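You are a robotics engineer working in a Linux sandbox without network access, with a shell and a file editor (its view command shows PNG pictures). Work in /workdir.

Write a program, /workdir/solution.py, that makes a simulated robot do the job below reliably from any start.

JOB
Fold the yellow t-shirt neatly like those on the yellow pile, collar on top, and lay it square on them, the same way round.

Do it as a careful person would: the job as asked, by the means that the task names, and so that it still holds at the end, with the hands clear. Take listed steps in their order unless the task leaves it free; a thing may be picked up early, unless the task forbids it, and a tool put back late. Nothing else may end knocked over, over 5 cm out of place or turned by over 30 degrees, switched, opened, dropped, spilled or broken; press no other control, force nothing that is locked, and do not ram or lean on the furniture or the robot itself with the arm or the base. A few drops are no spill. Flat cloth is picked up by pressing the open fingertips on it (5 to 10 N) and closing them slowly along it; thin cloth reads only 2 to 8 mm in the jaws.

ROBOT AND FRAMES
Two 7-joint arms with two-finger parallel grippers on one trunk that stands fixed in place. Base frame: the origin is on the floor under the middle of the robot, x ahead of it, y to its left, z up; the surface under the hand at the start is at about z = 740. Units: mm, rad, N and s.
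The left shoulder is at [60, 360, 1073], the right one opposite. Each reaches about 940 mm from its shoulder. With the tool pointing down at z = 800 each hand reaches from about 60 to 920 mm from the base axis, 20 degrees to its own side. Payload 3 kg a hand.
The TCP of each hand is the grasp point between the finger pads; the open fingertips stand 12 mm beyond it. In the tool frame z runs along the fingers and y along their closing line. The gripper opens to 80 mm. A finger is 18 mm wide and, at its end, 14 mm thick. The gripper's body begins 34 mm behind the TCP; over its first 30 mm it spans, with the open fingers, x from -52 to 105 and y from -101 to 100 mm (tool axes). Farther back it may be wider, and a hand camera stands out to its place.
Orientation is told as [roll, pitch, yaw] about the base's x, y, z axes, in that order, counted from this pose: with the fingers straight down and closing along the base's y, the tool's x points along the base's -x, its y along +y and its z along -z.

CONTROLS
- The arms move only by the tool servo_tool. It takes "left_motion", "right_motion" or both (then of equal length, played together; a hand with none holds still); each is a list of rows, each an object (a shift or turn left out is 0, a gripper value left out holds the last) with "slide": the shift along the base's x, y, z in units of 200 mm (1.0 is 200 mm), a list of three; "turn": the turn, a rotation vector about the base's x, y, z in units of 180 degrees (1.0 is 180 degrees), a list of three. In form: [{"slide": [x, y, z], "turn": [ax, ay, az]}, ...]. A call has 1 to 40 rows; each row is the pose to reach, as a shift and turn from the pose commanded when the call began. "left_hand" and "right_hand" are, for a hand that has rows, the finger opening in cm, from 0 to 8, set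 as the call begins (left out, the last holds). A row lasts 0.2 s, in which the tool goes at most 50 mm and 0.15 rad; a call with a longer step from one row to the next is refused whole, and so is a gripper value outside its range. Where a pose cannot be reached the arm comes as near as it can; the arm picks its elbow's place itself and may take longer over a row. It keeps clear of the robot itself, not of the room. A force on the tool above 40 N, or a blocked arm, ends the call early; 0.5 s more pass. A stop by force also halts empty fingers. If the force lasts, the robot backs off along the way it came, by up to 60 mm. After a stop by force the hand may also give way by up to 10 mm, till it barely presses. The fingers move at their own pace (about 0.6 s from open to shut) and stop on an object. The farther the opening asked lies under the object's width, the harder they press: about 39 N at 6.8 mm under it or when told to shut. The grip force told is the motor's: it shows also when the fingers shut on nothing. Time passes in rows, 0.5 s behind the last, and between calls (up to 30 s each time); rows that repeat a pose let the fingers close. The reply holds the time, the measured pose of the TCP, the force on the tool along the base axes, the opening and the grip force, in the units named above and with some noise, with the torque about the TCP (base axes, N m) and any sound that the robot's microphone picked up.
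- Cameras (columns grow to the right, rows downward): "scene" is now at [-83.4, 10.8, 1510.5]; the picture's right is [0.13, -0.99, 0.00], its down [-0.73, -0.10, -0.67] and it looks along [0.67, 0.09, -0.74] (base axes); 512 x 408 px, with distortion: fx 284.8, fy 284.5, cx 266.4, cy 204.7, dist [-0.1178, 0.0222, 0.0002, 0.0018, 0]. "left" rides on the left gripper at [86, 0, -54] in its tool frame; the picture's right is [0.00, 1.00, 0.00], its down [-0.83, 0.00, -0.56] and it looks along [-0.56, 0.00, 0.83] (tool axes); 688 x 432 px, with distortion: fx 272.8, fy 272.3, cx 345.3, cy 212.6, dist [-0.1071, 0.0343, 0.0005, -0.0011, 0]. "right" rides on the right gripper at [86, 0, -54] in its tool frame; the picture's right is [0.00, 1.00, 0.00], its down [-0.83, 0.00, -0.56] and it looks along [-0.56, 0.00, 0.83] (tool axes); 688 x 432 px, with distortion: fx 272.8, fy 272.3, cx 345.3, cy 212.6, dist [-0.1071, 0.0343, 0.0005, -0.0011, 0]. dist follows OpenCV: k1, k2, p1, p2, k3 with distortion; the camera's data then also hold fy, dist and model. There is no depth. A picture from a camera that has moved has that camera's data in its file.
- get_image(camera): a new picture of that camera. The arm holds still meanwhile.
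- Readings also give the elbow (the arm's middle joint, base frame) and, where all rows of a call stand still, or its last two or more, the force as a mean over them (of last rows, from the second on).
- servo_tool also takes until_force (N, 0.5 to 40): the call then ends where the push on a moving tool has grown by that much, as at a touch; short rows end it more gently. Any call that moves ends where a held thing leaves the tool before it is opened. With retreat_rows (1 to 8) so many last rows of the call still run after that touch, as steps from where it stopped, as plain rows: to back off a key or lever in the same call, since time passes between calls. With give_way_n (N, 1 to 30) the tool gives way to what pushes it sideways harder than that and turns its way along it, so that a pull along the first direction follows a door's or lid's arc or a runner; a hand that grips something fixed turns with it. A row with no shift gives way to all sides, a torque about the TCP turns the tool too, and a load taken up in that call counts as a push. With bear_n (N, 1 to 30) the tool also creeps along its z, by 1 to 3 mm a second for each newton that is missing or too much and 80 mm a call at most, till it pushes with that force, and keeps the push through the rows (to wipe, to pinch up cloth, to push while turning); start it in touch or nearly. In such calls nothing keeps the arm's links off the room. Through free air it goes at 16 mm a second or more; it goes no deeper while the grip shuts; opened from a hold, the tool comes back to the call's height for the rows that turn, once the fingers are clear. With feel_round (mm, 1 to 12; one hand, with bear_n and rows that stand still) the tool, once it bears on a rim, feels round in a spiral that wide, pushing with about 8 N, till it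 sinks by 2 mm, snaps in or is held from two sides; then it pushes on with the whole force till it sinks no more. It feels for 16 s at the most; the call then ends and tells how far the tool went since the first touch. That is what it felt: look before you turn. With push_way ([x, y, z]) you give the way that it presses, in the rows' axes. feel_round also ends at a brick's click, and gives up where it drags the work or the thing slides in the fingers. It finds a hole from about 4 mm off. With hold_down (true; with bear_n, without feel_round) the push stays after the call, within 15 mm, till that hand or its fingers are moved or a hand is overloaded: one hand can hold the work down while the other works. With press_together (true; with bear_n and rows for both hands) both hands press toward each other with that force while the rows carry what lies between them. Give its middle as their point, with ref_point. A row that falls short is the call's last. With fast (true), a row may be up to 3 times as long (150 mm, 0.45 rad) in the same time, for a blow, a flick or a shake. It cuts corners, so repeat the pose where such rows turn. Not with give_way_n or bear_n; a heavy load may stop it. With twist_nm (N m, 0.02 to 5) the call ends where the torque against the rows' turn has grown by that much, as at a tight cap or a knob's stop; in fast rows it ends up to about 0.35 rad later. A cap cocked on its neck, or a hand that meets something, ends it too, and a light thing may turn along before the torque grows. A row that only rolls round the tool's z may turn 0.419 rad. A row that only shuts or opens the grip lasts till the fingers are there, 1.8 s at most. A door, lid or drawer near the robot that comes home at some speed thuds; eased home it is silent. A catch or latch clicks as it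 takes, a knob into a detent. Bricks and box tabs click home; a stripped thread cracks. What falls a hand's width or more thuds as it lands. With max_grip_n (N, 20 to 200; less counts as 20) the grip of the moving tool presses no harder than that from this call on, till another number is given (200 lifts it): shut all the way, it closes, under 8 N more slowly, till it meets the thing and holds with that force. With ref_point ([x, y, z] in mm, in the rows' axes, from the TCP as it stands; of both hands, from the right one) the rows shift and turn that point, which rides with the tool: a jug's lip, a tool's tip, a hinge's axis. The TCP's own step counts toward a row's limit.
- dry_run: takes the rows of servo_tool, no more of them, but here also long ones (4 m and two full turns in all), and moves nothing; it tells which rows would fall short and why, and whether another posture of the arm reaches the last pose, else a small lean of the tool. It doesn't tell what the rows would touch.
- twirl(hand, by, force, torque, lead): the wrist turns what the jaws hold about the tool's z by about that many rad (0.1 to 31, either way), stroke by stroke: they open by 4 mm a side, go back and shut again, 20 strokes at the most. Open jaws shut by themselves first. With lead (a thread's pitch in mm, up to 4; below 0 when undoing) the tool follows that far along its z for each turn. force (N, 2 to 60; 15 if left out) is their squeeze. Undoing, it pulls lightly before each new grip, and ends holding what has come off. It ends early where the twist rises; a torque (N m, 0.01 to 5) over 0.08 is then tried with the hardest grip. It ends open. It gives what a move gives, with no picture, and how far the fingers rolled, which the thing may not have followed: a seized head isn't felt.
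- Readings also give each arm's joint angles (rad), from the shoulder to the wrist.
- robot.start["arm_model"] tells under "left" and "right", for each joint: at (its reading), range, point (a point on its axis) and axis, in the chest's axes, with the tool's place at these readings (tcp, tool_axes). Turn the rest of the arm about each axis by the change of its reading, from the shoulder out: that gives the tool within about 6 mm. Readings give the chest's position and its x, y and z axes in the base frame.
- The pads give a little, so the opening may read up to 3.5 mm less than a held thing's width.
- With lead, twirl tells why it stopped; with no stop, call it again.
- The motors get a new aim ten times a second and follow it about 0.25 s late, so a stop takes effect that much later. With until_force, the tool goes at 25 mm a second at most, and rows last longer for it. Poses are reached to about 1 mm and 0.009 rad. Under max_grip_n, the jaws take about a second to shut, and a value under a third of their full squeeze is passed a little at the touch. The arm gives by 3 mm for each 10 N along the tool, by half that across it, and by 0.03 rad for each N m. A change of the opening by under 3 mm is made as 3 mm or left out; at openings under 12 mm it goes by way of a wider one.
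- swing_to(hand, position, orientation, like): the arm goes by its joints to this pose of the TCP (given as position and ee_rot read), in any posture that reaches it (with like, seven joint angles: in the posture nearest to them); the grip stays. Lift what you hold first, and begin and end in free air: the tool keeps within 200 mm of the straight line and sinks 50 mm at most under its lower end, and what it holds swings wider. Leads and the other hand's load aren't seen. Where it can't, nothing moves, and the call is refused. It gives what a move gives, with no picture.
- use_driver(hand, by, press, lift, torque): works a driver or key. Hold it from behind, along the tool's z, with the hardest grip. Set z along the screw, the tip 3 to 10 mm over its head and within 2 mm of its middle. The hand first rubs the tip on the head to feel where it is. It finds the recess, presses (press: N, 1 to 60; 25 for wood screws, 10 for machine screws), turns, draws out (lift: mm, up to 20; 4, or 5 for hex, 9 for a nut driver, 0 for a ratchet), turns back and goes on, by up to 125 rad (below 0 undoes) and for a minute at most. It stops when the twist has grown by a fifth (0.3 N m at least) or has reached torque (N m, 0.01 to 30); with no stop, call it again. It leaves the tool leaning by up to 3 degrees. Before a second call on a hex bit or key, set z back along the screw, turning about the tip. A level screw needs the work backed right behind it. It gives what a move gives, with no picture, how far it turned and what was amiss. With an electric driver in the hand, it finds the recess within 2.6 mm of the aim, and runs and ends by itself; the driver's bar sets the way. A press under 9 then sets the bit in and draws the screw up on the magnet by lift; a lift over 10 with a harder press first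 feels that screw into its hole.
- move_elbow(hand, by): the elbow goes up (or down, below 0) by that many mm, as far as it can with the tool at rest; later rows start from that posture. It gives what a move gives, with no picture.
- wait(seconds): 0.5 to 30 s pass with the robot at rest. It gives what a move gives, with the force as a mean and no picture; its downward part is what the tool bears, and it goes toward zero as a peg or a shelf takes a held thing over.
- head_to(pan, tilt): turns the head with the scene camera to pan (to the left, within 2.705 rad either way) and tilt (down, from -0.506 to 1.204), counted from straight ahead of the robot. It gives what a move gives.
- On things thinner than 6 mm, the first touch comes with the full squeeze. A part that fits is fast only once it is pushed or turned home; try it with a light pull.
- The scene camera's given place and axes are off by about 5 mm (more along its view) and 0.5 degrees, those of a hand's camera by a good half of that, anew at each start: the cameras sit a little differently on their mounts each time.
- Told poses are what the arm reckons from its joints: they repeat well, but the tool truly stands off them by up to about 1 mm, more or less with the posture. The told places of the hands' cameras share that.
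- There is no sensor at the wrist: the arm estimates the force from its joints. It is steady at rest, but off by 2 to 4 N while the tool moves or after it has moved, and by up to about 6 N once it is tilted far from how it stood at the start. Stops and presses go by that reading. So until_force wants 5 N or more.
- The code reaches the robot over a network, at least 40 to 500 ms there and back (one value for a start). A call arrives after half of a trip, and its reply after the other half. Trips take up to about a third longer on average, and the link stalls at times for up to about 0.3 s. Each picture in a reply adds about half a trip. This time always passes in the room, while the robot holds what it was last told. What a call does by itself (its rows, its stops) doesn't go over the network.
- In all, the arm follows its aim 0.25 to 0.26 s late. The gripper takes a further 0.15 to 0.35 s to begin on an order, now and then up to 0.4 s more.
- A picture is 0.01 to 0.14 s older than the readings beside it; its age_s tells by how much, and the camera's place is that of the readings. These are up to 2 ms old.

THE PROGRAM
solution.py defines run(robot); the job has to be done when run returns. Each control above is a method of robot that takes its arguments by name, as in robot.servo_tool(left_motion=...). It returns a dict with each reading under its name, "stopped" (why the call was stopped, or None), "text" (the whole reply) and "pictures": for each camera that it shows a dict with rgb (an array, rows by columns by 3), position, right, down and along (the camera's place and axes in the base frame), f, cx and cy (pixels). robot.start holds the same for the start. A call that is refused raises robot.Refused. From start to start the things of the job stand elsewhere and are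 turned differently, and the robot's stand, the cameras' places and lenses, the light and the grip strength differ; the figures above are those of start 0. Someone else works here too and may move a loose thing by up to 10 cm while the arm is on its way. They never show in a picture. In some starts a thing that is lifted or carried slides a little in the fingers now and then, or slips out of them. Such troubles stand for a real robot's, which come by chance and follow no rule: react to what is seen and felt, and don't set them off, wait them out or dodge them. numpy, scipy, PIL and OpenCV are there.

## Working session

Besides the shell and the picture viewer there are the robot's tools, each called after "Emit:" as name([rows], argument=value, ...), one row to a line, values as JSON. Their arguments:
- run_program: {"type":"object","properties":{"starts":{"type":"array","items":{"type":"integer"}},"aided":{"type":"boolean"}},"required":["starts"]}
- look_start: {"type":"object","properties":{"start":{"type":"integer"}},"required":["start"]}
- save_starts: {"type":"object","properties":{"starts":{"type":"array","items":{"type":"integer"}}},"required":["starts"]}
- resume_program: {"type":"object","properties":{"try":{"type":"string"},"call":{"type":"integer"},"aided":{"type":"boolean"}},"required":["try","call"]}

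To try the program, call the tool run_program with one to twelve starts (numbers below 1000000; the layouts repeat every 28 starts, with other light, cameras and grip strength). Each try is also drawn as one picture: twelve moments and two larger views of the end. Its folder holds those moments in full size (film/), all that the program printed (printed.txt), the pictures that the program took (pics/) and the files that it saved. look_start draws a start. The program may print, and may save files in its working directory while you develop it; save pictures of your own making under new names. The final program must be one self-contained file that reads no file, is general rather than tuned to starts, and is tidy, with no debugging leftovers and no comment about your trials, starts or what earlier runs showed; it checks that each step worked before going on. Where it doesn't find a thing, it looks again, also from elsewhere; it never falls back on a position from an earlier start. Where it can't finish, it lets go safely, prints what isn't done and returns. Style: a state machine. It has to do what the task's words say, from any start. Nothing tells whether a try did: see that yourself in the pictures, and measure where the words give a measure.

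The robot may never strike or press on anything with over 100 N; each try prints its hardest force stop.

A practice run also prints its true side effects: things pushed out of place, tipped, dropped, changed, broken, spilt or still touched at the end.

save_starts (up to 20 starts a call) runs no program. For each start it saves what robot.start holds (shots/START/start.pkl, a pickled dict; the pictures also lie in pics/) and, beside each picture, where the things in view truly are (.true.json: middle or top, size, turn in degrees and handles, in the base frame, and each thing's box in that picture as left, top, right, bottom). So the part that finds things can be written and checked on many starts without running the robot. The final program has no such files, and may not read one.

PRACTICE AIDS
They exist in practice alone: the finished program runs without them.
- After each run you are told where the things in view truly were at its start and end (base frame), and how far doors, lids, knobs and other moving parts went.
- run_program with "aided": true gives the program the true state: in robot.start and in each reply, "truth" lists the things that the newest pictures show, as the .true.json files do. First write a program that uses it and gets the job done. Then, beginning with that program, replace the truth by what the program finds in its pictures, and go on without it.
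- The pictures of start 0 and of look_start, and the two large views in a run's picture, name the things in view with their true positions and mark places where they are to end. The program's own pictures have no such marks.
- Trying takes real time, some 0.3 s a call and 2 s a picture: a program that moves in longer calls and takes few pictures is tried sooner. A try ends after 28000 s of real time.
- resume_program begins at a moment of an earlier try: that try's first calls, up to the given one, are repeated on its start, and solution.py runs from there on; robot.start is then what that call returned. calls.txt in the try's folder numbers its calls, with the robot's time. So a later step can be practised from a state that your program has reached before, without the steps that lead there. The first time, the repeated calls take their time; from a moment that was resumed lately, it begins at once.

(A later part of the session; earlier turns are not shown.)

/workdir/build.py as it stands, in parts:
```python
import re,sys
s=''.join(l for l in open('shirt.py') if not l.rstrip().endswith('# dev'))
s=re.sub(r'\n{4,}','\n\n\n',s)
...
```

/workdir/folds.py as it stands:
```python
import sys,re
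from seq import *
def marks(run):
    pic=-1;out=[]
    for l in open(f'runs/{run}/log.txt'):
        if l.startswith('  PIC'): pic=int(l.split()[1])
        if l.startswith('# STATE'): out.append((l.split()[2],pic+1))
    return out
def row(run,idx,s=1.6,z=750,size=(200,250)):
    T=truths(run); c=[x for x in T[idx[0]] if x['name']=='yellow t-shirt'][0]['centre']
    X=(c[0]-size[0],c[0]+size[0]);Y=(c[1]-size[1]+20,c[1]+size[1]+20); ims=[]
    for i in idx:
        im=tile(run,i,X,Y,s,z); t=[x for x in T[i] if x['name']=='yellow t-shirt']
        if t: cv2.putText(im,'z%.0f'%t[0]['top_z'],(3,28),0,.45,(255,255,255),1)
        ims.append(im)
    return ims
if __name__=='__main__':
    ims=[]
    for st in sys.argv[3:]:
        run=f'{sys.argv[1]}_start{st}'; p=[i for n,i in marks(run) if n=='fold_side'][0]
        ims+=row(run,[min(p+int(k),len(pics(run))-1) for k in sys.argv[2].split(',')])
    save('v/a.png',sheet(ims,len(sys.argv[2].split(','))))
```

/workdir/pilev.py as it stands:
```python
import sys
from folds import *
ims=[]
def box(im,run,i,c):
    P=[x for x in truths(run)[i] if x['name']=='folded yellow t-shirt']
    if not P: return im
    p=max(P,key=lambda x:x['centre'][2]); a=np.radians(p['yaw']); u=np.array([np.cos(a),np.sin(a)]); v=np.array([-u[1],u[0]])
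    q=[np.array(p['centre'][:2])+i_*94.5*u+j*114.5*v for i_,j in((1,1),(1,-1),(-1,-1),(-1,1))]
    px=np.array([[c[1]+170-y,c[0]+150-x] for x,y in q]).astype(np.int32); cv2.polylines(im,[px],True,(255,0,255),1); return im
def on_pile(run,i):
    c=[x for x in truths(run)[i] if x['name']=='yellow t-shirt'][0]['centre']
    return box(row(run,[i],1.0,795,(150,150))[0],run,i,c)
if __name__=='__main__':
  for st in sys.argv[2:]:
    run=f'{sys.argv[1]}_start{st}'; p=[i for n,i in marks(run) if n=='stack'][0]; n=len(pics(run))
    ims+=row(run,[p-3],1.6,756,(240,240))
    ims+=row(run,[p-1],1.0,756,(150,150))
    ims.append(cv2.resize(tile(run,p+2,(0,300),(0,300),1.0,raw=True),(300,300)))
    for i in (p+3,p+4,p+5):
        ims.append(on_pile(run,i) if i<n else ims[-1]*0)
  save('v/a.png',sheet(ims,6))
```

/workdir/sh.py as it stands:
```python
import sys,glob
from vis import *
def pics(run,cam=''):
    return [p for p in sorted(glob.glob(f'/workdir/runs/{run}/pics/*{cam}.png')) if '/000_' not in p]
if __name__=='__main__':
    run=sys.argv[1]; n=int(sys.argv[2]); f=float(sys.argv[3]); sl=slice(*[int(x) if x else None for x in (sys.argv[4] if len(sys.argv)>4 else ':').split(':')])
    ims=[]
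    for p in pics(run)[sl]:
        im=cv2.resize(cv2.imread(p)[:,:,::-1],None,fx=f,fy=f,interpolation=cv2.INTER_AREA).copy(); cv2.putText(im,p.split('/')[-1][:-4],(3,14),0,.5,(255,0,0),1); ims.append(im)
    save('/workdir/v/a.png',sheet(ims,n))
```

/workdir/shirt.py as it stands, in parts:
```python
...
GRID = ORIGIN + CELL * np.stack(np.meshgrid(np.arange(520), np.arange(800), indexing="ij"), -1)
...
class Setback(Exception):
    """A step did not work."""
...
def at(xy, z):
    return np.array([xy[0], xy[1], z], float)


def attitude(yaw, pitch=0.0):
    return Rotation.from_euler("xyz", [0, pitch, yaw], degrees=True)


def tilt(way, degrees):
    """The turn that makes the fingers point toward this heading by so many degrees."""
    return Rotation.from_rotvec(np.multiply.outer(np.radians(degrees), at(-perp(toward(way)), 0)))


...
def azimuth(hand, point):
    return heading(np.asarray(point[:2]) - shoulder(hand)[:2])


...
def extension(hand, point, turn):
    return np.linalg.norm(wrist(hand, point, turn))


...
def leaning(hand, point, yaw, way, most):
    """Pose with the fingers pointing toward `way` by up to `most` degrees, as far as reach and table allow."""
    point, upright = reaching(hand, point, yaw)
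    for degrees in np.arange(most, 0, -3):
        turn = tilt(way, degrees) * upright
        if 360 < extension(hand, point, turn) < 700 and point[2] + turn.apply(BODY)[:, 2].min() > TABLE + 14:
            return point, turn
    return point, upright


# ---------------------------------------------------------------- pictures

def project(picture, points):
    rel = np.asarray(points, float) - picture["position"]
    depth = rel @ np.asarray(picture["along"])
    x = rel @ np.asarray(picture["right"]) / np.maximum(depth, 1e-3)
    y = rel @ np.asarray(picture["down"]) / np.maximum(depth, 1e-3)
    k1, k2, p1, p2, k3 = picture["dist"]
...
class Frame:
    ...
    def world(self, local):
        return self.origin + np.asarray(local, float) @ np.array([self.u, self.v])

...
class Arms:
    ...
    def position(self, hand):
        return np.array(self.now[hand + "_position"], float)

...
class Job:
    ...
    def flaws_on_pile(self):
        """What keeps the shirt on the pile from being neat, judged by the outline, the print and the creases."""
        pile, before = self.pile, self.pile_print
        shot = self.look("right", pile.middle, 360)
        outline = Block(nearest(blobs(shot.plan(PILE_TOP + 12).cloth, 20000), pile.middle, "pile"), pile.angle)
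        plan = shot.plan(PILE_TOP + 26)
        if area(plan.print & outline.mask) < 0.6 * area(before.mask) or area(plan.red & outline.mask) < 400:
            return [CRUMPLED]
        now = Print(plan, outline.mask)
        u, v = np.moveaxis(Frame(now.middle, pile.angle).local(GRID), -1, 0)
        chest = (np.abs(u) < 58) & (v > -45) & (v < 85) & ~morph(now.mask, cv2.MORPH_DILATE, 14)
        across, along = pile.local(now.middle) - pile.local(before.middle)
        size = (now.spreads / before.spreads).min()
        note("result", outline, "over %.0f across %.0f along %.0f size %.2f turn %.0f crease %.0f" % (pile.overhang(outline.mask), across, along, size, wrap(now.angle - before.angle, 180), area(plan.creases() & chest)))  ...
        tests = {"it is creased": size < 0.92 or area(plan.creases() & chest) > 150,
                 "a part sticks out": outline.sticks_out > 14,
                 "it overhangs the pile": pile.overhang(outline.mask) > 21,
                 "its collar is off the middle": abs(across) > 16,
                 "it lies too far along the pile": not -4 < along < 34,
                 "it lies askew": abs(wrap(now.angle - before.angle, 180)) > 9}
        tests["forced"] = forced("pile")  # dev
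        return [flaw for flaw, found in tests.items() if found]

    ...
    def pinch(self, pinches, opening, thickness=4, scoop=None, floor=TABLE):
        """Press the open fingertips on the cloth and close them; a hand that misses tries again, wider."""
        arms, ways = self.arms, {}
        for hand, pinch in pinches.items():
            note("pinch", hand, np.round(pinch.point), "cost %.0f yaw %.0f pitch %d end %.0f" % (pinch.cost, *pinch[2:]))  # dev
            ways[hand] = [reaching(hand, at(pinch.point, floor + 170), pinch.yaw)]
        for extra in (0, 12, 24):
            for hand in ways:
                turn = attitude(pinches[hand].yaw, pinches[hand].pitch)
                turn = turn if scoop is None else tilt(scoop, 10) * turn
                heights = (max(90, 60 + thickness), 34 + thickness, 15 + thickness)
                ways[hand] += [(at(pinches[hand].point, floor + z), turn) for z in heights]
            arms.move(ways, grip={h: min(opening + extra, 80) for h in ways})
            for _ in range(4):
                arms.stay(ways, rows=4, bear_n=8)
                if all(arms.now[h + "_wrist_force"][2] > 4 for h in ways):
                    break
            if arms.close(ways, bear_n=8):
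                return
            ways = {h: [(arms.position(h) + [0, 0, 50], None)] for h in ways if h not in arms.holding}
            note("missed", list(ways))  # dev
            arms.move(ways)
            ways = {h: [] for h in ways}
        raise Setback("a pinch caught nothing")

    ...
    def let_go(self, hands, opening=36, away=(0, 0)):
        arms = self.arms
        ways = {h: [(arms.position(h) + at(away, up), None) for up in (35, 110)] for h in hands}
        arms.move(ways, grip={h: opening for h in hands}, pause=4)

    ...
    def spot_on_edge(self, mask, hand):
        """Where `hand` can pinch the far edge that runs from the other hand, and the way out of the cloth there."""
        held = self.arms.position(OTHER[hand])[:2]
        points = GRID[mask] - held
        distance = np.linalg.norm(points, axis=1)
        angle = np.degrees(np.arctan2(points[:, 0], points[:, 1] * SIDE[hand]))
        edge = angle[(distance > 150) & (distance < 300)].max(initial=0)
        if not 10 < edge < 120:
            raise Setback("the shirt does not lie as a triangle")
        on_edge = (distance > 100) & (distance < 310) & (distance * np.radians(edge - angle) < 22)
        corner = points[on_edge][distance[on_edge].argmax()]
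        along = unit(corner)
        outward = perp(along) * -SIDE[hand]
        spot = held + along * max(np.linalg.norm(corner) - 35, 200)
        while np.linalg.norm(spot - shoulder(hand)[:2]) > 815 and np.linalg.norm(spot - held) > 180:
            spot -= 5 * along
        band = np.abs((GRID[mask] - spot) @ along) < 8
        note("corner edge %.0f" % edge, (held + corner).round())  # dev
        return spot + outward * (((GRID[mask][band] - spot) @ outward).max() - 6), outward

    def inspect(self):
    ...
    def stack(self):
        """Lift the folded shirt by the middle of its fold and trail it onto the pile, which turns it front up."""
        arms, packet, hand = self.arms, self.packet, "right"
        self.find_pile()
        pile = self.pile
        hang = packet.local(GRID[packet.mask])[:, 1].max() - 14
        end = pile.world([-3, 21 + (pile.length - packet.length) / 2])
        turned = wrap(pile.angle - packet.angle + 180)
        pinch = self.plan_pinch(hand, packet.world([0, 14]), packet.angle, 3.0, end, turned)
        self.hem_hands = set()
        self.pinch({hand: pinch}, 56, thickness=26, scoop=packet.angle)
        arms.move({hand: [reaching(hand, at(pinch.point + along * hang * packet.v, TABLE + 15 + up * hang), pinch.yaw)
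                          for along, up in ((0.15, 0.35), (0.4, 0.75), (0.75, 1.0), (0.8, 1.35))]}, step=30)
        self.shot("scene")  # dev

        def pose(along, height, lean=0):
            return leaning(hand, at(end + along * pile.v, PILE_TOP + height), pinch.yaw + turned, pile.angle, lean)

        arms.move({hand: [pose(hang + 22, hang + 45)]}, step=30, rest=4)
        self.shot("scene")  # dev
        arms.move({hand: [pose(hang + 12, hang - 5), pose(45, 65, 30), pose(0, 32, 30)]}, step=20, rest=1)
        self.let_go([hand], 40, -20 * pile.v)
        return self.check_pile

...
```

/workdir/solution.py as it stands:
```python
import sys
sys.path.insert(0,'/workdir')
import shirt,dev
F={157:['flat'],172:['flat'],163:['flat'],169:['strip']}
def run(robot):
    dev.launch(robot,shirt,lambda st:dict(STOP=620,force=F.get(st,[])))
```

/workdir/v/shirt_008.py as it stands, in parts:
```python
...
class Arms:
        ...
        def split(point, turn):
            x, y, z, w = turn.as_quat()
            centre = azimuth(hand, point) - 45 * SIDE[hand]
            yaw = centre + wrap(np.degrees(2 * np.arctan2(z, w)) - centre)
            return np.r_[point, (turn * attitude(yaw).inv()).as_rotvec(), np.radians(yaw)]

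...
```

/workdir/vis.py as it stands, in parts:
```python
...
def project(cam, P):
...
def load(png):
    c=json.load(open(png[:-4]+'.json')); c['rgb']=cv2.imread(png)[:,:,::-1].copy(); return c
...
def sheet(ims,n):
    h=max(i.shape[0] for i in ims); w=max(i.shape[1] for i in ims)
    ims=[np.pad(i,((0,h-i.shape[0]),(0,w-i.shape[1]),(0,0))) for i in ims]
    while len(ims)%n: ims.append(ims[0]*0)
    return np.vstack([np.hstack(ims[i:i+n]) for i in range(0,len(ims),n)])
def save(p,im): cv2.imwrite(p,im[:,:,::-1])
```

```bash
cd /workdir && cp shirt.py shirt_018.py && python - <<'E'
s=open('shirt.py').read()
def rep(a,b):
    global s
    assert s.count(a)==1,(s.count(a),a)
    s=s.replace(a,b)
rep('''    return point, upright


# ---------------------------------------------------------------- pictures''','''    return point, upright


def eased(hand, point, turn):
    """The same pose, leaning away from the shoulder a little if it would be just out of reach."""
    turns = (tilt(azimuth(hand, point), degrees) * turn for degrees in range(0, 18, 2))
    return point, next((leaned for leaned in turns if extension(hand, point, leaned) < 711), turn)


# ---------------------------------------------------------------- pictures''')
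rep('''                turn = attitude(pinches[hand].yaw, pinches[hand].pitch)
                turn = turn if scoop is None else tilt(scoop, 10) * turn
                heights = (max(90, 60 + thickness), 34 + thickness, 15 + thickness)
                ways[hand] += [(at(pinches[hand].point, floor + z), turn) for z in heights]
''','''                point, turn = pinches[hand].point, attitude(pinches[hand].yaw, pinches[hand].pitch)
                if scoop is not None:
                    turn = eased(hand, at(point, floor + 15), tilt(scoop, 10) * turn)[1]
                heights = (max(90, 60 + thickness), 34 + thickness, 15 + thickness)
                ways[hand] += [(at(point, floor + z), turn) for z in heights]
''')
rep('''        ways = {h: [(arms.position(h) + at(away, up), None) for up in (35, 110)] for h in hands}
''','''        ways = {h: [eased(h, arms.position(h) + at(away, up), arms.turn(h)) for up in (35, 110)] for h in hands}
''')
rep('''        band = np.abs((GRID[mask] - spot) @ along) < 8
''','''        band = np.abs((GRID[mask] - spot) @ along) < 8
        if not band.any():
            raise Setback("the shirt lies too bunched for a second hold")
''')
rep('not -4 < along < 34','not 1 < along < 36')
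rep('before.angle, 180)) > 9}','before.angle, 180)) > 12}')
rep('pile.world([-3, 21 + (pile.length','pile.world([-3, 24 + (pile.length')
open('shirt.py','w').write(s)
E
cat build.py; cat mock.py | head -70; timeout 500 python mock.py 22 70 1 flat | tail -15
```

```text
import re,sys
s=''.join(l for l in open('shirt.py') if not l.rstrip().endswith('# dev'))
s=re.sub(r'\n{4,}','\n\n\n',s)
s=re.sub(r'([^\n])\n\n(class |def )',r'\1\n\n\n\2',s) 
s=re.sub(r'(# -{20,}[^\n]*)\n\n\n',r'\1\n\n',s)
assert 'note(' not in s and 'forced' not in s
open(sys.argv[1] if len(sys.argv)>1 else 'final.py','w').write(s)
print(len(s.split('\n')),'lines; longest',max(map(len,s.split('\n'))))
import sys,pickle,numpy as np,traceback
from scipy.spatial.transform import Rotation as Rot
import shirt as S, kin, hybrid
from vis import load
from sh import pics
class Mock:
    Refused=RuntimeError
    def __init__(s,st):
        s.start=pickle.load(open(f'shots/{st}/start.pkl','rb')); s.ps=pics(f'007_start{st}'); s.n=0
        s.pose={h:(np.array(s.start[h+'_position']),Rot.identity()) for h in S.HANDS}; s.gap={h:80 for h in S.HANDS}; s.t=0; s.ht=(0,.8)
    def reply(s,**k):
        r=dict(time=s.t,stopped=None,text='',**k); r['head pan, tilt']=s.ht
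        for h in S.HANDS: r.update({h+'_position':s.pose[h][0].tolist(),h+'_ee_rot':s.pose[h][1].as_euler('xyz').tolist(),h+'_finger_gap':s.gap[h],h+'_wrist_force':[0,0,8],h+'_elbow':[60,360*S.SIDE[h],1400],h+'_joint angles':[.1,.2,.1,2,0,1,0]})
        return r
    def head_to(s,pan,tilt): s.ht=(pan,tilt); s.t+=1; return s.reply()
    def move_elbow(s,**k): return s.reply()
    def swing_to(s,hand,position,orientation,like):
        s.pose[hand]=(np.array(position),Rot.from_euler('xyz',orientation)); s.t+=2.3; return s.reply()
    def servo_tool(s,**k):
        for h in S.HANDS:
            rows=k.get(h+'_motion')
            if not rows: continue
            assert 1<=len(rows)<=40
            p0,q0=s.pose[h]; pp,qq=p0,q0; worst=0
            for r in rows:
                p=p0+200*np.array(r['slide']); q=Rot.from_rotvec(np.pi*np.array(r['turn']))*q0
                assert np.linalg.norm(p-pp)<=50 and (q*qq.inv()).magnitude()<=.15,(np.linalg.norm(p-pp),(q*qq.inv()).magnitude())
                pp,qq=p,q; e=S.extension(h,p,q)
                if e>worst: worst,wp=e,(p.round(),q.as_euler('xyz',degrees=True).round())
            if worst>716: print('   UNREACH',hybrid.caller()[3:6],h,'%.0f'%worst,*wp)
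            s.pose[h]=(pp,qq)
            if h+'_hand' in k: s.gap[h]=k[h+'_hand']*10 or 3
            n=len(rows)
        s.t+=.2*n+.7; return s.reply()
    def get_image(s,camera):
        c=hybrid.caller(); i=s.n if 'survey' in c else 1 if 'stack' in c or 'flaws_on_pile' in c else 2; s.n+=1
        return s.reply(pictures={camera:load(s.ps[i])})
if __name__=='__main__':
    st,angle,face=int(sys.argv[1]),float(sys.argv[2]),int(sys.argv[3])
    hybrid.install(angle,face); F={x for x in sys.argv[4:]}
    def forced(n):
        if n in F: F.discard(n); return True
        return False
    S.forced=forced; S.TIME_LIMIT=900
    def slide(s,goal): s.basket=goal; s.basket_away=True; s.to_basket=S.distance_map(S.filled(goal.world([[-95,-130],[95,-130],[95,130],[-95,130]])))
    S.Job.slide_basket=slide
    S.note=lambda *a:print('#',*a) if '-v' in sys.argv or a[0]=='pinch' and float(a[3].split()[1])>45 or a[0] in('SETBACK','holds') or a[0].startswith('close') else None
    print('=====',sys.argv[1:]); m=Mock(st); S.run(m); print('time',m.t)
===== ['22', '70', '1', 'flat']
# holds [(341, False), (165, True)] line 90
# holds [(339, True), (174, False)] line 170
# pinch right [557. 184.] cost 64 yaw -20 pitch 26 end 170
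# holds [(16, True), (6, False)] line 90
# holds [(13, False)] line 170
# holds [(288, True), (53, False)] line 90
# holds [(13, False)] line 170
Not neat: it lies too far along the pile.
# holds [(341, True), (165, False)] line 90
# pinch right [557. 184.] cost 56 yaw -50 pitch 30 end 60
# holds [(13, False)] line 170
Not neat: it lies too far along the pile.
Not done: the shirt lies on the pile, but it lies too far along the pile.
time 741.0999999999996
```

```bash
cd /workdir && python build.py solution.py && python -c "import solution" && grep -n "dev\|open(\|import " solution.py; python -m pyflakes solution.py 2>&1 | head
```

```text
1379 lines; longest 118
12:from collections import namedtuple
14:import cv2
15:import numpy as np
16:from scipy import ndimage
17:from scipy.optimize import least_squares
18:from scipy.spatial.transform import Rotation
python3.13: No module named pyflakes
```

Emit:
run_program(starts=[1000,1001,1002,1003,1004,1005,1006,1007,1008,1009,1010,1011], aided=false)

```text
start 1000: the program ran to its end; ended at 371 s after 161 calls; force stops 0; side effects: none; picture: runs/019_start1000/film.png
truly, at the start (base frame, mm): yellow t-shirt middle [585.0, 163.0, 778.0], its own corners (two of the hem, then the upper outer ends) [[551.0, 148.0, 746.0], [586.0, 196.0, 746.0], [598.0, 255.0, 746.0], [603.0, 106.0, 746.0]], the middle of its top edge [613.0, 197.0, 792.0], 18% lying open; felt basket middle [583.0, 175.0, 770.0], turned -116.0 degrees
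truly, at the end (base frame, mm): yellow t-shirt middle [644.0, -664.0, 794.0], its own corners (two of the hem, then the upper outer ends) [[687.0, -676.0, 790.0], [695.0, -648.0, 787.0], [715.0, -699.0, 783.0], [693.0, -603.0, 782.0]], the middle of its top edge [774.0, -642.0, 780.0], 28% lying open; felt basket middle [587.0, 187.0, 770.0], turned -117.0 degrees; folded yellow t-shirt middle [656.0, -658.0, 771.0], turned -76.0 degrees; folded yellow t-shirt middle [658.0, -660.0, 750.0], turned -79.0 degrees
Done: the shirt lies folded and square on the pile, collar on top.

start 1001: the program ran to its end; ended at 581 s after 242 calls; force stops 0; side effects: none; picture: runs/019_start1001/film.png
truly, at the start (base frame, mm): yellow t-shirt middle [643.0, 171.0, 778.0], its own corners (two of the hem, then the upper outer ends) [[627.0, 138.0, 746.0], [623.0, 198.0, 746.0], [594.0, 251.0, 746.0], [694.0, 139.0, 746.0]], the middle of its top edge [643.0, 216.0, 792.0], 19% lying open; felt basket middle [634.0, 180.0, 770.0], turned -76.0 degrees
truly, at the end (base frame, mm): yellow t-shirt middle [754.0, -641.0, 795.0], its own corners (two of the hem, then the upper outer ends) [[802.0, -696.0, 789.0], [814.0, -641.0, 791.0], [799.0, -705.0, 796.0], [825.0, -599.0, 783.0]], the middle of its top edge [857.0, -679.0, 783.0], 26% lying open; felt basket middle [633.0, 187.0, 770.0], turned -76.0 degrees; folded yellow t-shirt middle [766.0, -636.0, 771.0], turned -99.0 degrees
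Done: the shirt lies folded and square on the pile, collar on top.

start 1002: the program ran to its end; ended at 412 s after 159 calls; force stops 0; side effects: none; picture: runs/019_start1002/film.png
truly, at the start (base frame, mm): yellow t-shirt middle [513.0, 163.0, 778.0], its own corners (two of the hem, then the upper outer ends) [[488.0, 136.0, 746.0], [502.0, 194.0, 746.0], [490.0, 253.0, 746.0], [552.0, 117.0, 746.0]], the middle of its top edge [526.0, 205.0, 792.0], 18% lying open; felt basket middle [508.0, 174.0, 770.0], turned -93.0 degrees
truly, at the end (base frame, mm): yellow t-shirt middle [411.0, -555.0, 795.0], its own corners (two of the hem, then the upper outer ends) [[462.0, -560.0, 783.0], [466.0, -550.0, 786.0], [476.0, -612.0, 782.0], [478.0, -518.0, 789.0]], the middle of its top edge [533.0, -560.0, 783.0], 28% lying open; felt basket middle [509.0, 184.0, 770.0], turned -93.0 degrees; folded yellow t-shirt middle [429.0, -556.0, 771.0], turned -91.0 degrees; folded yellow t-shirt middle [428.0, -566.0, 750.0], turned -94.0 degrees
Done: the shirt lies folded and square on the pile, collar on top.

start 1003: the program ran to its end; ended at 449 s after 195 calls; force stops 0; side effects: none; picture: runs/019_start1003/film.png
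truly, at the start (base frame, mm): yellow t-shirt middle [559.0, 126.0, 778.0], its own corners (two of the hem, then the upper outer ends) [[529.0, 105.0, 746.0], [554.0, 158.0, 746.0], [555.0, 219.0, 746.0], [588.0, 73.0, 746.0]], the middle of its top edge [581.0, 165.0, 792.0], 18% lying open; felt basket middle [556.0, 137.0, 770.0], turned -105.0 degrees
truly, at the end (base frame, mm): yellow t-shirt middle [558.0, -666.0, 794.0], its own corners (two of the hem, then the upper outer ends) [[616.0, -708.0, 791.0], [649.0, -682.0, 788.0], [601.0, -747.0, 789.0], [625.0, -635.0, 799.0]], the middle of its top edge [660.0, -703.0, 785.0], 26% lying open; felt basket middle [559.0, 143.0, 770.0], turned -105.0 degrees; folded yellow t-shirt middle [567.0, -664.0, 771.0], turned -104.0 degrees; folded yellow t-shirt middle [563.0, -674.0, 750.0], turned -106.0 degrees
Done: the shirt lies folded and square on the pile, collar on top.

start 1004: the program ran to its end; ended at 1281 s after 495 calls; force stops 0; side effects: none; picture: runs/019_start1004/film.png
truly, at the start (base frame, mm): yellow t-shirt middle [594.0, 236.0, 778.0], its own corners (two of the hem, then the upper outer ends) [[584.0, 201.0, 746.0], [570.0, 259.0, 746.0], [532.0, 306.0, 746.0], [650.0, 213.0, 746.0]], the middle of its top edge [586.0, 280.0, 792.0], 18% lying open; felt basket middle [584.0, 243.0, 770.0], turned -66.0 degrees
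truly, at the end (base frame, mm): yellow t-shirt middle [471.0, -474.0, 794.0], its own corners (two of the hem, then the upper outer ends) [[529.0, -509.0, 792.0], [552.0, -464.0, 788.0], [525.0, -506.0, 801.0], [537.0, -412.0, 788.0]], the middle of its top edge [590.0, -472.0, 783.0], 27% lying open; felt basket middle [583.0, 245.0, 770.0], turned -67.0 degrees; folded yellow t-shirt middle [495.0, -463.0, 771.0], turned -79.0 degrees; folded yellow t-shirt middle [497.0, -465.0, 750.0], turned -81.0 degrees
Not neat: it lies too far along the pile.
Not neat: its collar is off the middle.
Done: the shirt lies folded and square on the pile, collar on top.

start 1005: the program ran to its end; ended at 371 s after 158 calls; force stops 0; side effects: none; picture: runs/019_start1005/film.png
truly, at the start (base frame, mm): yellow t-shirt middle [609.0, 146.0, 778.0], its own corners (two of the hem, then the upper outer ends) [[587.0, 116.0, 746.0], [594.0, 175.0, 746.0], [576.0, 233.0, 746.0], [653.0, 105.0, 746.0]], the middle of its top edge [617.0, 189.0, 792.0], 19% lying open; felt basket middle [602.0, 156.0, 770.0], turned -87.0 degrees
truly, at the end (base frame, mm): yellow t-shirt middle [634.0, -652.0, 794.0], its own corners (two of the hem, then the upper outer ends) [[683.0, -666.0, 788.0], [692.0, -639.0, 787.0], [716.0, -692.0, 784.0], [668.0, -588.0, 790.0]], the middle of its top edge [748.0, -609.0, 772.0], 27% lying open; felt basket middle [601.0, 164.0, 770.0], turned -87.0 degrees; folded yellow t-shirt middle [634.0, -652.0, 771.0], turned -72.0 degrees; folded yellow t-shirt middle [636.0, -656.0, 750.0], turned -75.0 degrees
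Done: the shirt lies folded and square on the pile, collar on top.

start 1006: the program ran to its end; ended at 434 s after 177 calls; force stops 0; side effects: none; picture: runs/019_start1006/film.png
truly, at the start (base frame, mm): yellow t-shirt middle [687.0, 131.0, 778.0], its own corners (two of the hem, then the upper outer ends) [[678.0, 95.0, 746.0], [662.0, 152.0, 746.0], [623.0, 199.0, 746.0], [743.0, 110.0, 746.0]], the middle of its top edge [678.0, 174.0, 792.0], 19% lying open; felt basket middle [677.0, 138.0, 770.0], turned -65.0 degrees
truly, at the end (base frame, mm): yellow t-shirt middle [551.0, -617.0, 796.0], its own corners (two of the hem, then the upper outer ends) [[599.0, -638.0, 787.0], [619.0, -663.0, 786.0], [593.0, -682.0, 798.0], [596.0, -570.0, 789.0]], the middle of its top edge [677.0, -645.0, 785.0], 27% lying open; felt basket middle [674.0, 140.0, 770.0], turned -64.0 degrees; folded yellow t-shirt middle [571.0, -613.0, 771.0], turned -95.0 degrees; folded yellow t-shirt middle [569.0, -626.0, 750.0], turned -97.0 degrees
Done: the shirt lies folded and square on the pile, collar on top.

start 1007: the program ran to its end; ended at 442 s after 203 calls; force stops 0; side effects: none; picture: runs/019_start1007/film.png
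truly, at the start (base frame, mm): yellow t-shirt middle [630.0, 227.0, 778.0], its own corners (two of the hem, then the upper outer ends) [[602.0, 202.0, 746.0], [620.0, 259.0, 746.0], [612.0, 318.0, 746.0], [666.0, 179.0, 746.0]], the middle of its top edge [645.0, 269.0, 792.0], 19% lying open; felt basket middle [624.0, 238.0, 770.0], turned -97.0 degrees
truly, at the end (base frame, mm): yellow t-shirt middle [595.0, -526.0, 794.0], its own corners (two of the hem, then the upper outer ends) [[633.0, -561.0, 788.0], [658.0, -522.0, 787.0], [663.0, -585.0, 783.0], [652.0, -497.0, 792.0]], the middle of its top edge [720.0, -543.0, 783.0], 28% lying open; felt basket middle [626.0, 240.0, 770.0], turned -97.0 degrees; folded yellow t-shirt middle [612.0, -529.0, 771.0], turned -98.0 degrees; folded yellow t-shirt middle [610.0, -543.0, 750.0], turned -101.0 degrees
Done: the shirt lies folded and square on the pile, collar on top.

start 1008: the program ran to its end; ended at 385 s after 158 calls; force stops 0; side effects: none; picture: runs/019_start1008/film.png
truly, at the start (base frame, mm): yellow t-shirt middle [713.0, 156.0, 778.0], its own corners (two of the hem, then the upper outer ends) [[699.0, 122.0, 746.0], [691.0, 181.0, 746.0], [659.0, 232.0, 746.0], [766.0, 128.0, 746.0]], the middle of its top edge [710.0, 201.0, 792.0], 19% lying open; felt basket middle [704.0, 164.0, 770.0], turned -72.0 degrees
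truly, at the end (base frame, mm): yellow t-shirt middle [738.0, -592.0, 795.0], its own corners (two of the hem, then the upper outer ends) [[798.0, -596.0, 790.0], [810.0, -555.0, 790.0], [812.0, -621.0, 791.0], [783.0, -537.0, 793.0]], the middle of its top edge [851.0, -546.0, 786.0], 27% lying open; felt basket middle [702.0, 164.0, 770.0], turned -72.0 degrees; folded yellow t-shirt middle [747.0, -584.0, 771.0], turned -63.0 degrees; folded yellow t-shirt middle [750.0, -595.0, 750.0], turned -66.0 degrees
Done: the shirt lies folded and square on the pile, collar on top.

start 1009: the program ran to its end; ended at 407 s after 160 calls; force stops 0; side effects: none; picture: runs/019_start1009/film.png
truly, at the start (base frame, mm): yellow t-shirt middle [600.0, 200.0, 778.0], its own corners (two of the hem, then the upper outer ends) [[584.0, 167.0, 746.0], [580.0, 226.0, 746.0], [553.0, 280.0, 746.0], [651.0, 167.0, 746.0]], the middle of its top edge [601.0, 244.0, 792.0], 18% lying open; felt basket middle [592.0, 208.0, 770.0], turned -77.0 degrees
truly, at the end (base frame, mm): yellow t-shirt middle [594.0, -542.0, 794.0], its own corners (two of the hem, then the upper outer ends) [[662.0, -529.0, 790.0], [671.0, -510.0, 789.0], [653.0, -565.0, 794.0], [611.0, -443.0, 783.0]], the middle of its top edge [692.0, -496.0, 790.0], 26% lying open; felt basket middle [591.0, 212.0, 770.0], turned -77.0 degrees; folded yellow t-shirt middle [597.0, -540.0, 771.0], turned -63.0 degrees; folded yellow t-shirt middle [599.0, -551.0, 750.0], turned -65.0 degrees
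Done: the shirt lies folded and square on the pile, collar on top.

start 1010: the program ran to its end; ended at 435 s after 187 calls; force stops 0; side effects: none; picture: runs/019_start1010/film.png
truly, at the start (base frame, mm): yellow t-shirt middle [698.0, 123.0, 778.0], its own corners (two of the hem, then the upper outer ends) [[682.0, 90.0, 746.0], [678.0, 149.0, 746.0], [649.0, 202.0, 746.0], [749.0, 91.0, 746.0]], the middle of its top edge [698.0, 167.0, 792.0], 19% lying open; felt basket middle [690.0, 132.0, 770.0], turned -76.0 degrees
truly, at the end (base frame, mm): yellow t-shirt middle [585.0, -651.0, 795.0], its own corners (two of the hem, then the upper outer ends) [[642.0, -651.0, 796.0], [654.0, -603.0, 788.0], [602.0, -654.0, 795.0], [609.0, -565.0, 787.0]], the middle of its top edge [688.0, -607.0, 783.0], 26% lying open; felt basket middle [686.0, 138.0, 770.0], turned -76.0 degrees; folded yellow t-shirt middle [592.0, -649.0, 771.0], turned -62.0 degrees; folded yellow t-shirt middle [594.0, -661.0, 750.0], turned -65.0 degrees
Done: the shirt lies folded and square on the pile, collar on top.

start 1011: the program ran to its end; ended at 404 s after 158 calls; force stops 0; side effects: none; picture: runs/019_start1011/film.png
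truly, at the start (base frame, mm): yellow t-shirt middle [664.0, 98.0, 778.0], its own corners (two of the hem, then the upper outer ends) [[645.0, 67.0, 746.0], [646.0, 126.0, 746.0], [622.0, 182.0, 746.0], [711.0, 62.0, 746.0]], the middle of its top edge [667.0, 143.0, 792.0], 19% lying open; felt basket middle [656.0, 108.0, 770.0], turned -81.0 degrees
truly, at the end (base frame, mm): yellow t-shirt middle [754.0, -586.0, 795.0], its own corners (two of the hem, then the upper outer ends) [[809.0, -645.0, 792.0], [838.0, -625.0, 791.0], [783.0, -671.0, 785.0], [812.0, -560.0, 792.0]], the middle of its top edge [858.0, -631.0, 783.0], 26% lying open; felt basket middle [652.0, 116.0, 770.0], turned -81.0 degrees; folded yellow t-shirt middle [764.0, -592.0, 771.0], turned -114.0 degrees; folded yellow t-shirt middle [758.0, -594.0, 750.0], turned -116.0 degrees
Done: the shirt lies folded and square on the pile, collar on top.
```

```bash
cd /workdir; ls runs/019_start1000 runs/019_start1000/film; ls runs/019_start1000/pics | tail -8; cat res.py; cat perr.py
```

```text
runs/019_start1000:
calls.txt
film
film.png
pics
printed.txt
solution.py

runs/019_start1000/film:
00_0s.png
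01_21s.png
02_39s.png
03_58s.png
04_78s.png
05_96s.png
06_119s.png
07_152s.png
08_196s.png
09_253s.png
10_302s.png
11_371s.png
172_right.json
172_right.png
184_right.json
184_right.png
188_left.json
188_left.png
194_left.json
194_left.png
import sys
from pilev import *
ims=[]
for a in sys.argv[1:]:
    r,st=a.split(':'); run=f'{r}_start{st}'; pic=-1; idx=[]
    for l in open(f'runs/{run}/log.txt'):
        if l.startswith('  PIC'): pic=int(l.split()[1])
        if l.startswith('# result'): idx.append(pic)
    if idx: ims.append(on_pile(run,idx[-1]))
save('v/a.png',sheet(ims,5))
import sys,glob,json,re
import numpy as np
from seq import truths
def pile_frame(T):
    for i in sorted(T,reverse=True):
        P=[x for x in T[i] if x['name']=='folded yellow t-shirt']
        if P:
            p=max(P,key=lambda x:x['centre'][2]); a=np.radians(p['yaw']+90); v=np.array([np.cos(a),np.sin(a)]); u=np.array([v[1],-v[0]])
            return i,lambda q:(np.array(q[:2])-p['centre'][:2])@np.array([u,v]).T
if __name__=='__main__':
  for st in sys.argv[2:]:
    run=f'{sys.argv[1]}_start{st}'; T=truths(run); i,loc=pile_frame(T)
    t=[x for x in T[i] if x['name']=='yellow t-shirt'][0]
    print(st,'corners',[loc(c).round().astype(int).tolist() for c in t['corners']],'neck',loc(t['neck']).round(),'centre',loc(t['centre']).round(),'top',t['top_z'])
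    L=open(f'runs/{run}/log.txt').read()
    m=re.findall(r'# pile Block\((-?\d+),(-?\d+) a(-?[\d.]+) (\d+)x(\d+)',L)[-1]; print('    measured pile',loc([float(m[0]),float(m[1])]).round(),m[2:])
    tail=L[L.rindex('# pile Block'):]
    for l in tail.split('\n'):
        if 'right_hand=4.0' in l: print('    hand',loc([float(x) for x in re.search(r' R\(([^)]*)\)',prev)[1].split(',')]).round(),re.search(r' R\([^)]*\) g[\d.]+',prev)[0])
        if l.startswith('['): prev=l
```

View /workdir/runs/019_start1000/film.png

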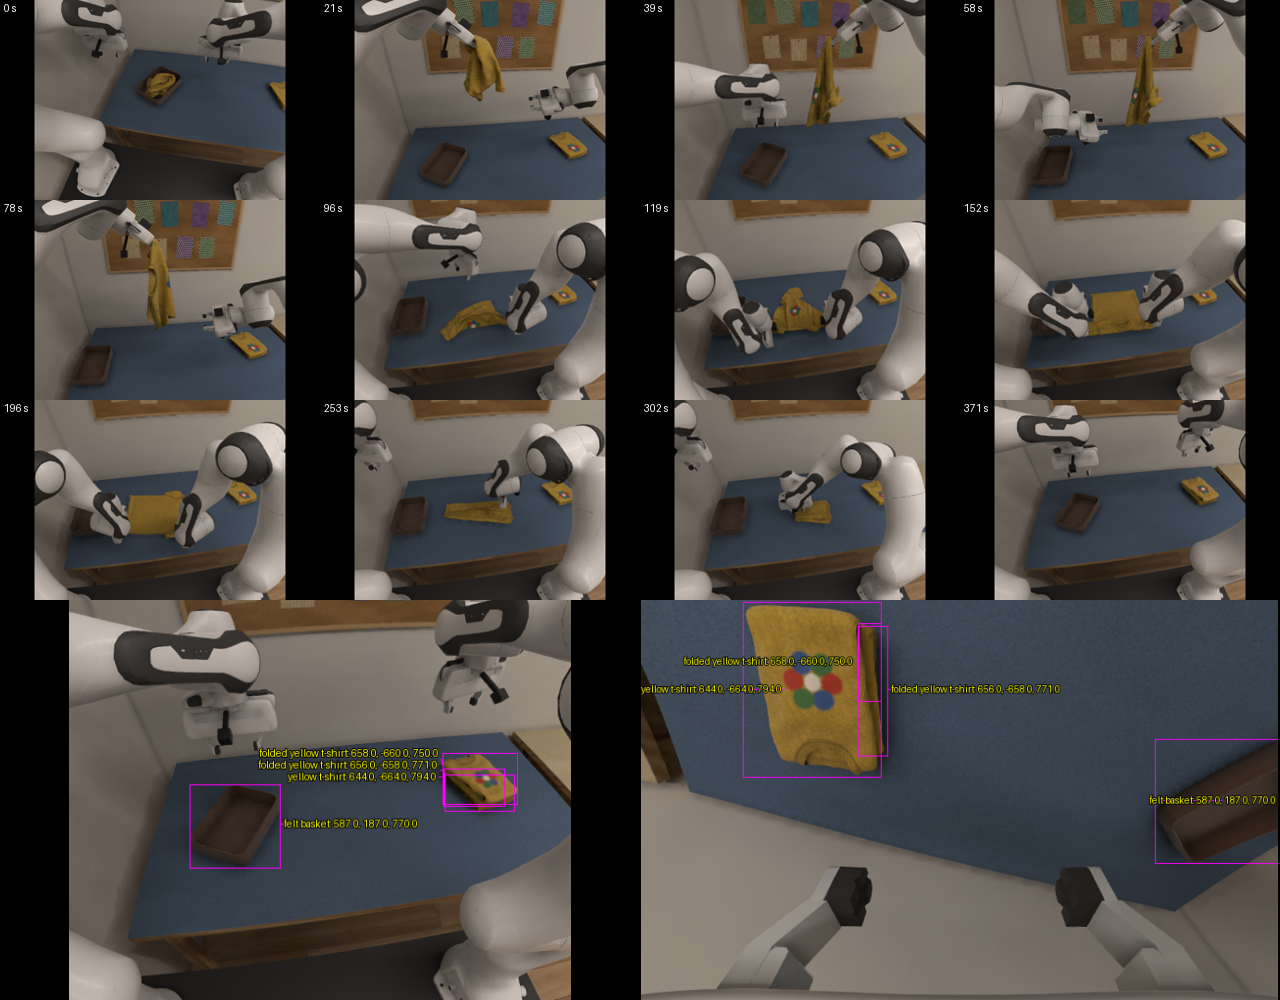

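```bash
cd /workdir && cat pilev.py; cat vis.py | head -40; python - <<'E'
import json,glob
f=sorted(glob.glob('/workdir/shots/0/pics/*.true.json'))
for x in f:
    for t in json.load(open(x)):
        if 'folded' in str(t): print(t)
E
```

```text
import sys
from folds import *
ims=[]
def box(im,run,i,c):
    P=[x for x in truths(run)[i] if x['name']=='folded yellow t-shirt']
    if not P: return im
    p=max(P,key=lambda x:x['centre'][2]); a=np.radians(p['yaw']); u=np.array([np.cos(a),np.sin(a)]); v=np.array([-u[1],u[0]])
    q=[np.array(p['centre'][:2])+i_*94.5*u+j*114.5*v for i_,j in((1,1),(1,-1),(-1,-1),(-1,1))]
    px=np.array([[c[1]+170-y,c[0]+150-x] for x,y in q]).astype(np.int32); cv2.polylines(im,[px],True,(255,0,255),1); return im
def on_pile(run,i):
    c=[x for x in truths(run)[i] if x['name']=='yellow t-shirt'][0]['centre']
    return box(row(run,[i],1.0,795,(150,150))[0],run,i,c)
if __name__=='__main__':
  for st in sys.argv[2:]:
    run=f'{sys.argv[1]}_start{st}'; p=[i for n,i in marks(run) if n=='stack'][0]; n=len(pics(run))
    ims+=row(run,[p-3],1.6,756,(240,240))
    ims+=row(run,[p-1],1.0,756,(150,150))
    ims.append(cv2.resize(tile(run,p+2,(0,300),(0,300),1.0,raw=True),(300,300)))
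    for i in (p+3,p+4,p+5):
        ims.append(on_pile(run,i) if i<n else ims[-1]*0)
  save('v/a.png',sheet(ims,6))
import numpy as np, cv2, json, pickle
def project(cam, P):
    P=np.asarray(P,float)-np.asarray(cam['position'])
    z=P@np.asarray(cam['along']); zz=np.maximum(z,1e-3)
    x=P@np.asarray(cam['right'])/zz; y=P@np.asarray(cam['down'])/zz
    k1,k2,p1,p2,k3=cam['dist']; r2=x*x+y*y
    g=1+k1*r2+k2*r2*r2+k3*r2**3
    u=cam['f']*(x*g+2*p1*x*y+p2*(r2+2*x*x))+cam['cx']
    v=cam['fy']*(y*g+p1*(r2+2*y*y)+2*p2*x*y)+cam['cy']
    bad=(z<1)|(r2>4)
    return np.stack([np.where(bad,-1e3,u),np.where(bad,-1e3,v)],-1)
def top(cam,z=740,x=(150,1100),y=(-1000,700),s=2.0):
    X,Y=np.meshgrid(np.arange(x[1],x[0],-s),np.arange(y[1],y[0],-s),indexing='ij')
    uv=project(cam,np.stack([X,Y,np.full_like(X,z)],-1)).astype(np.float32)
    return cv2.remap(cam['rgb'],uv[...,0],uv[...,1],cv2.INTER_CUBIC)
def load(png):
    c=json.load(open(png[:-4]+'.json')); c['rgb']=cv2.imread(png)[:,:,::-1].copy(); return c
def grid(im,x=(150,1100),y=(-1000,700),s=2.0,step=100):
    im=im.copy()
    for X in range(int(np.ceil(x[0]/step)*step),int(x[1]),step):
        r=int((x[1]-X)/s); cv2.putText(im,str(X),(0,r),0,.35,(255,255,255),1)
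        for Y in range(int(np.ceil(y[0]/step)*step),int(y[1]),step):
            c=int((y[1]-Y)/s); cv2.drawMarker(im,(c,r),(255,255,255),0,4)
    for Y in range(int(np.ceil(y[0]/step)*step),int(y[1]),step):
        c=int((y[1]-Y)/s); cv2.putText(im,str(Y),(c-10,10),0,.35,(255,255,255),1)
    return im
def sheet(ims,n):
    h=max(i.shape[0] for i in ims); w=max(i.shape[1] for i in ims)
    ims=[np.pad(i,((0,h-i.shape[0]),(0,w-i.shape[1]),(0,0))) for i in ims]
    while len(ims)%n: ims.append(ims[0]*0)
    return np.vstack([np.hstack(ims[i:i+n]) for i in range(0,len(ims),n)])
def save(p,im): cv2.imwrite(p,im[:,:,::-1])
```

```bash
cd /workdir && cat > fin.py <<'E'
"""Final pile pictures of an unaided run, redrawn in the frame of the pile's true top shirt."""
import sys,glob,numpy as np,cv2
from vis import *
T={
1000:((656,-658,-76),(644,-664),[(687,-676),(695,-648),(715,-699),(693,-603)],(774,-642)),
1001:((766,-636,-99),(754,-641),[(802,-696),(814,-641),(799,-705),(825,-599)],(857,-679)),
1002:((429,-556,-91),(411,-555),[(462,-560),(466,-550),(476,-612),(478,-518)],(533,-560)),
1003:((567,-664,-104),(558,-666),[(616,-708),(649,-682),(601,-747),(625,-635)],(660,-703)),
1004:((495,-463,-79),(471,-474),[(529,-509),(552,-464),(525,-506),(537,-412)],(590,-472)),
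1005:((634,-652,-72),(634,-652),[(683,-666),(692,-639),(716,-692),(668,-588)],(748,-609)),
1006:((571,-613,-95),(551,-617),[(599,-638),(619,-663),(593,-682),(596,-570)],(677,-645)),
1007:((612,-529,-98),(595,-526),[(633,-561),(658,-522),(663,-585),(652,-497)],(720,-543)),
1008:((747,-584,-63),(738,-592),[(798,-596),(810,-555),(812,-621),(783,-537)],(851,-546)),
1009:((597,-540,-63),(594,-542),[(662,-529),(671,-510),(653,-565),(611,-443)],(692,-496)),
1010:((592,-649,-62),(585,-651),[(642,-651),(654,-603),(602,-654),(609,-565)],(688,-607)),
1011:((764,-592,-114),(754,-586),[(809,-645),(838,-625),(783,-671),(812,-560)],(858,-631)),
}
try: exec(open('fin_more.py').read())
except FileNotFoundError: pass
def view(run,st,which=-1,z=796,S=1.15):
    (x,y,yaw),mid,corners,neck=T[st]; a=np.radians(yaw+90); v=np.array([np.cos(a),np.sin(a)]); u=np.array([v[1],-v[0]]); c=np.array([x,y])
    f=sorted(glob.glob(f'runs/{run}_start{st}/pics/*_right.png'),key=lambda p:int(p.split('/')[-1].split('_')[0]))[which]; cam=load(f)
    V,U=np.meshgrid(np.arange(160,-160,-1/S),np.arange(-135,135,1/S),indexing='ij')
    P=c+U[...,None]*u+V[...,None]*v
    uv=project(cam,np.dstack([P,np.full(U.shape,z)])).astype(np.float32)
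    im=cv2.remap(cam['rgb'],uv[...,0],uv[...,1],cv2.INTER_CUBIC); im=np.clip(im*(200/np.percentile(im[...,0],90)),0,255).astype(np.uint8)
    px=lambda q:(int((q[0]+135)*S),int((160-q[1])*S)); loc=lambda q:(np.array(q)-c)@np.array([u,v]).T
    cv2.rectangle(im,px((-94.5,114.5)),px((94.5,-114.5)),(255,0,255),1)
    cv2.drawMarker(im,px(loc(neck)),(0,255,255),0,8); cv2.putText(im,str(st),(3,14),0,.5,(255,255,255),1)
    print(st,f.split('/')[-1],'middle',loc(mid).round(),'neck',loc(neck).round(),'corners',[loc(q).round().astype(int).tolist() for q in corners])
    return im
if __name__=='__main__':
    save('v/a.png',sheet([view(sys.argv[1],int(s)) for s in sys.argv[2:]],4))
E
python fin.py 019 $(seq 1000 1011)
```

```text
1000 184_right.png middle [  3. -13.] neck [ 13. 118.] corners [[25, 26], [0, 40], [54, 47], [-44, 49]]
1001 274_right.png middle [  7. -11.] neck [28. 97.] corners [[54, 45], [-3, 48], [63, 43], [-46, 52]]
1002 186_right.png middle [ -1. -18.] neck [  2. 104.] corners [[3, 33], [-7, 37], [55, 48], [-39, 48]]
1003 221_right.png middle [ 4. -8.] neck [ 15. 100.] corners [[31, 58], [-2, 84], [72, 53], [-42, 49]]
1004 535_right.png middle [  6. -26.] neck [27. 92.] corners [[52, 25], [12, 56], [48, 21], [-42, 51]]
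1005 182_right.png middle [0. 0.] neck [ -6. 122.] corners [[28, 42], [6, 59], [63, 66], [-50, 52]]
1006 201_right.png middle [  6. -20.] neck [ 23. 108.] corners [[22, 30], [46, 52], [67, 28], [-45, 21]]
1007 224_right.png middle [ -1. -17.] neck [ -1. 109.] corners [[29, 25], [-13, 45], [48, 58], [-37, 35]]
1008 181_right.png middle [  3. -12.] neck [ 13. 110.] corners [[34, 40], [3, 69], [62, 41], [-26, 53]]
1009 185_right.png middle [ 0. -4.] neck [  4. 105.] corners [[20, 63], [7, 80], [48, 39], [-80, 57]]
1010 211_right.png middle [-2. -7.] neck [  8. 104.] corners [[25, 43], [-12, 76], [9, 6], [-66, 54]]
1011 181_right.png middle [ -1. -12.] neck [ -3. 102.] corners [[30, 63], [0, 81], [64, 49], [-49, 31]]
```

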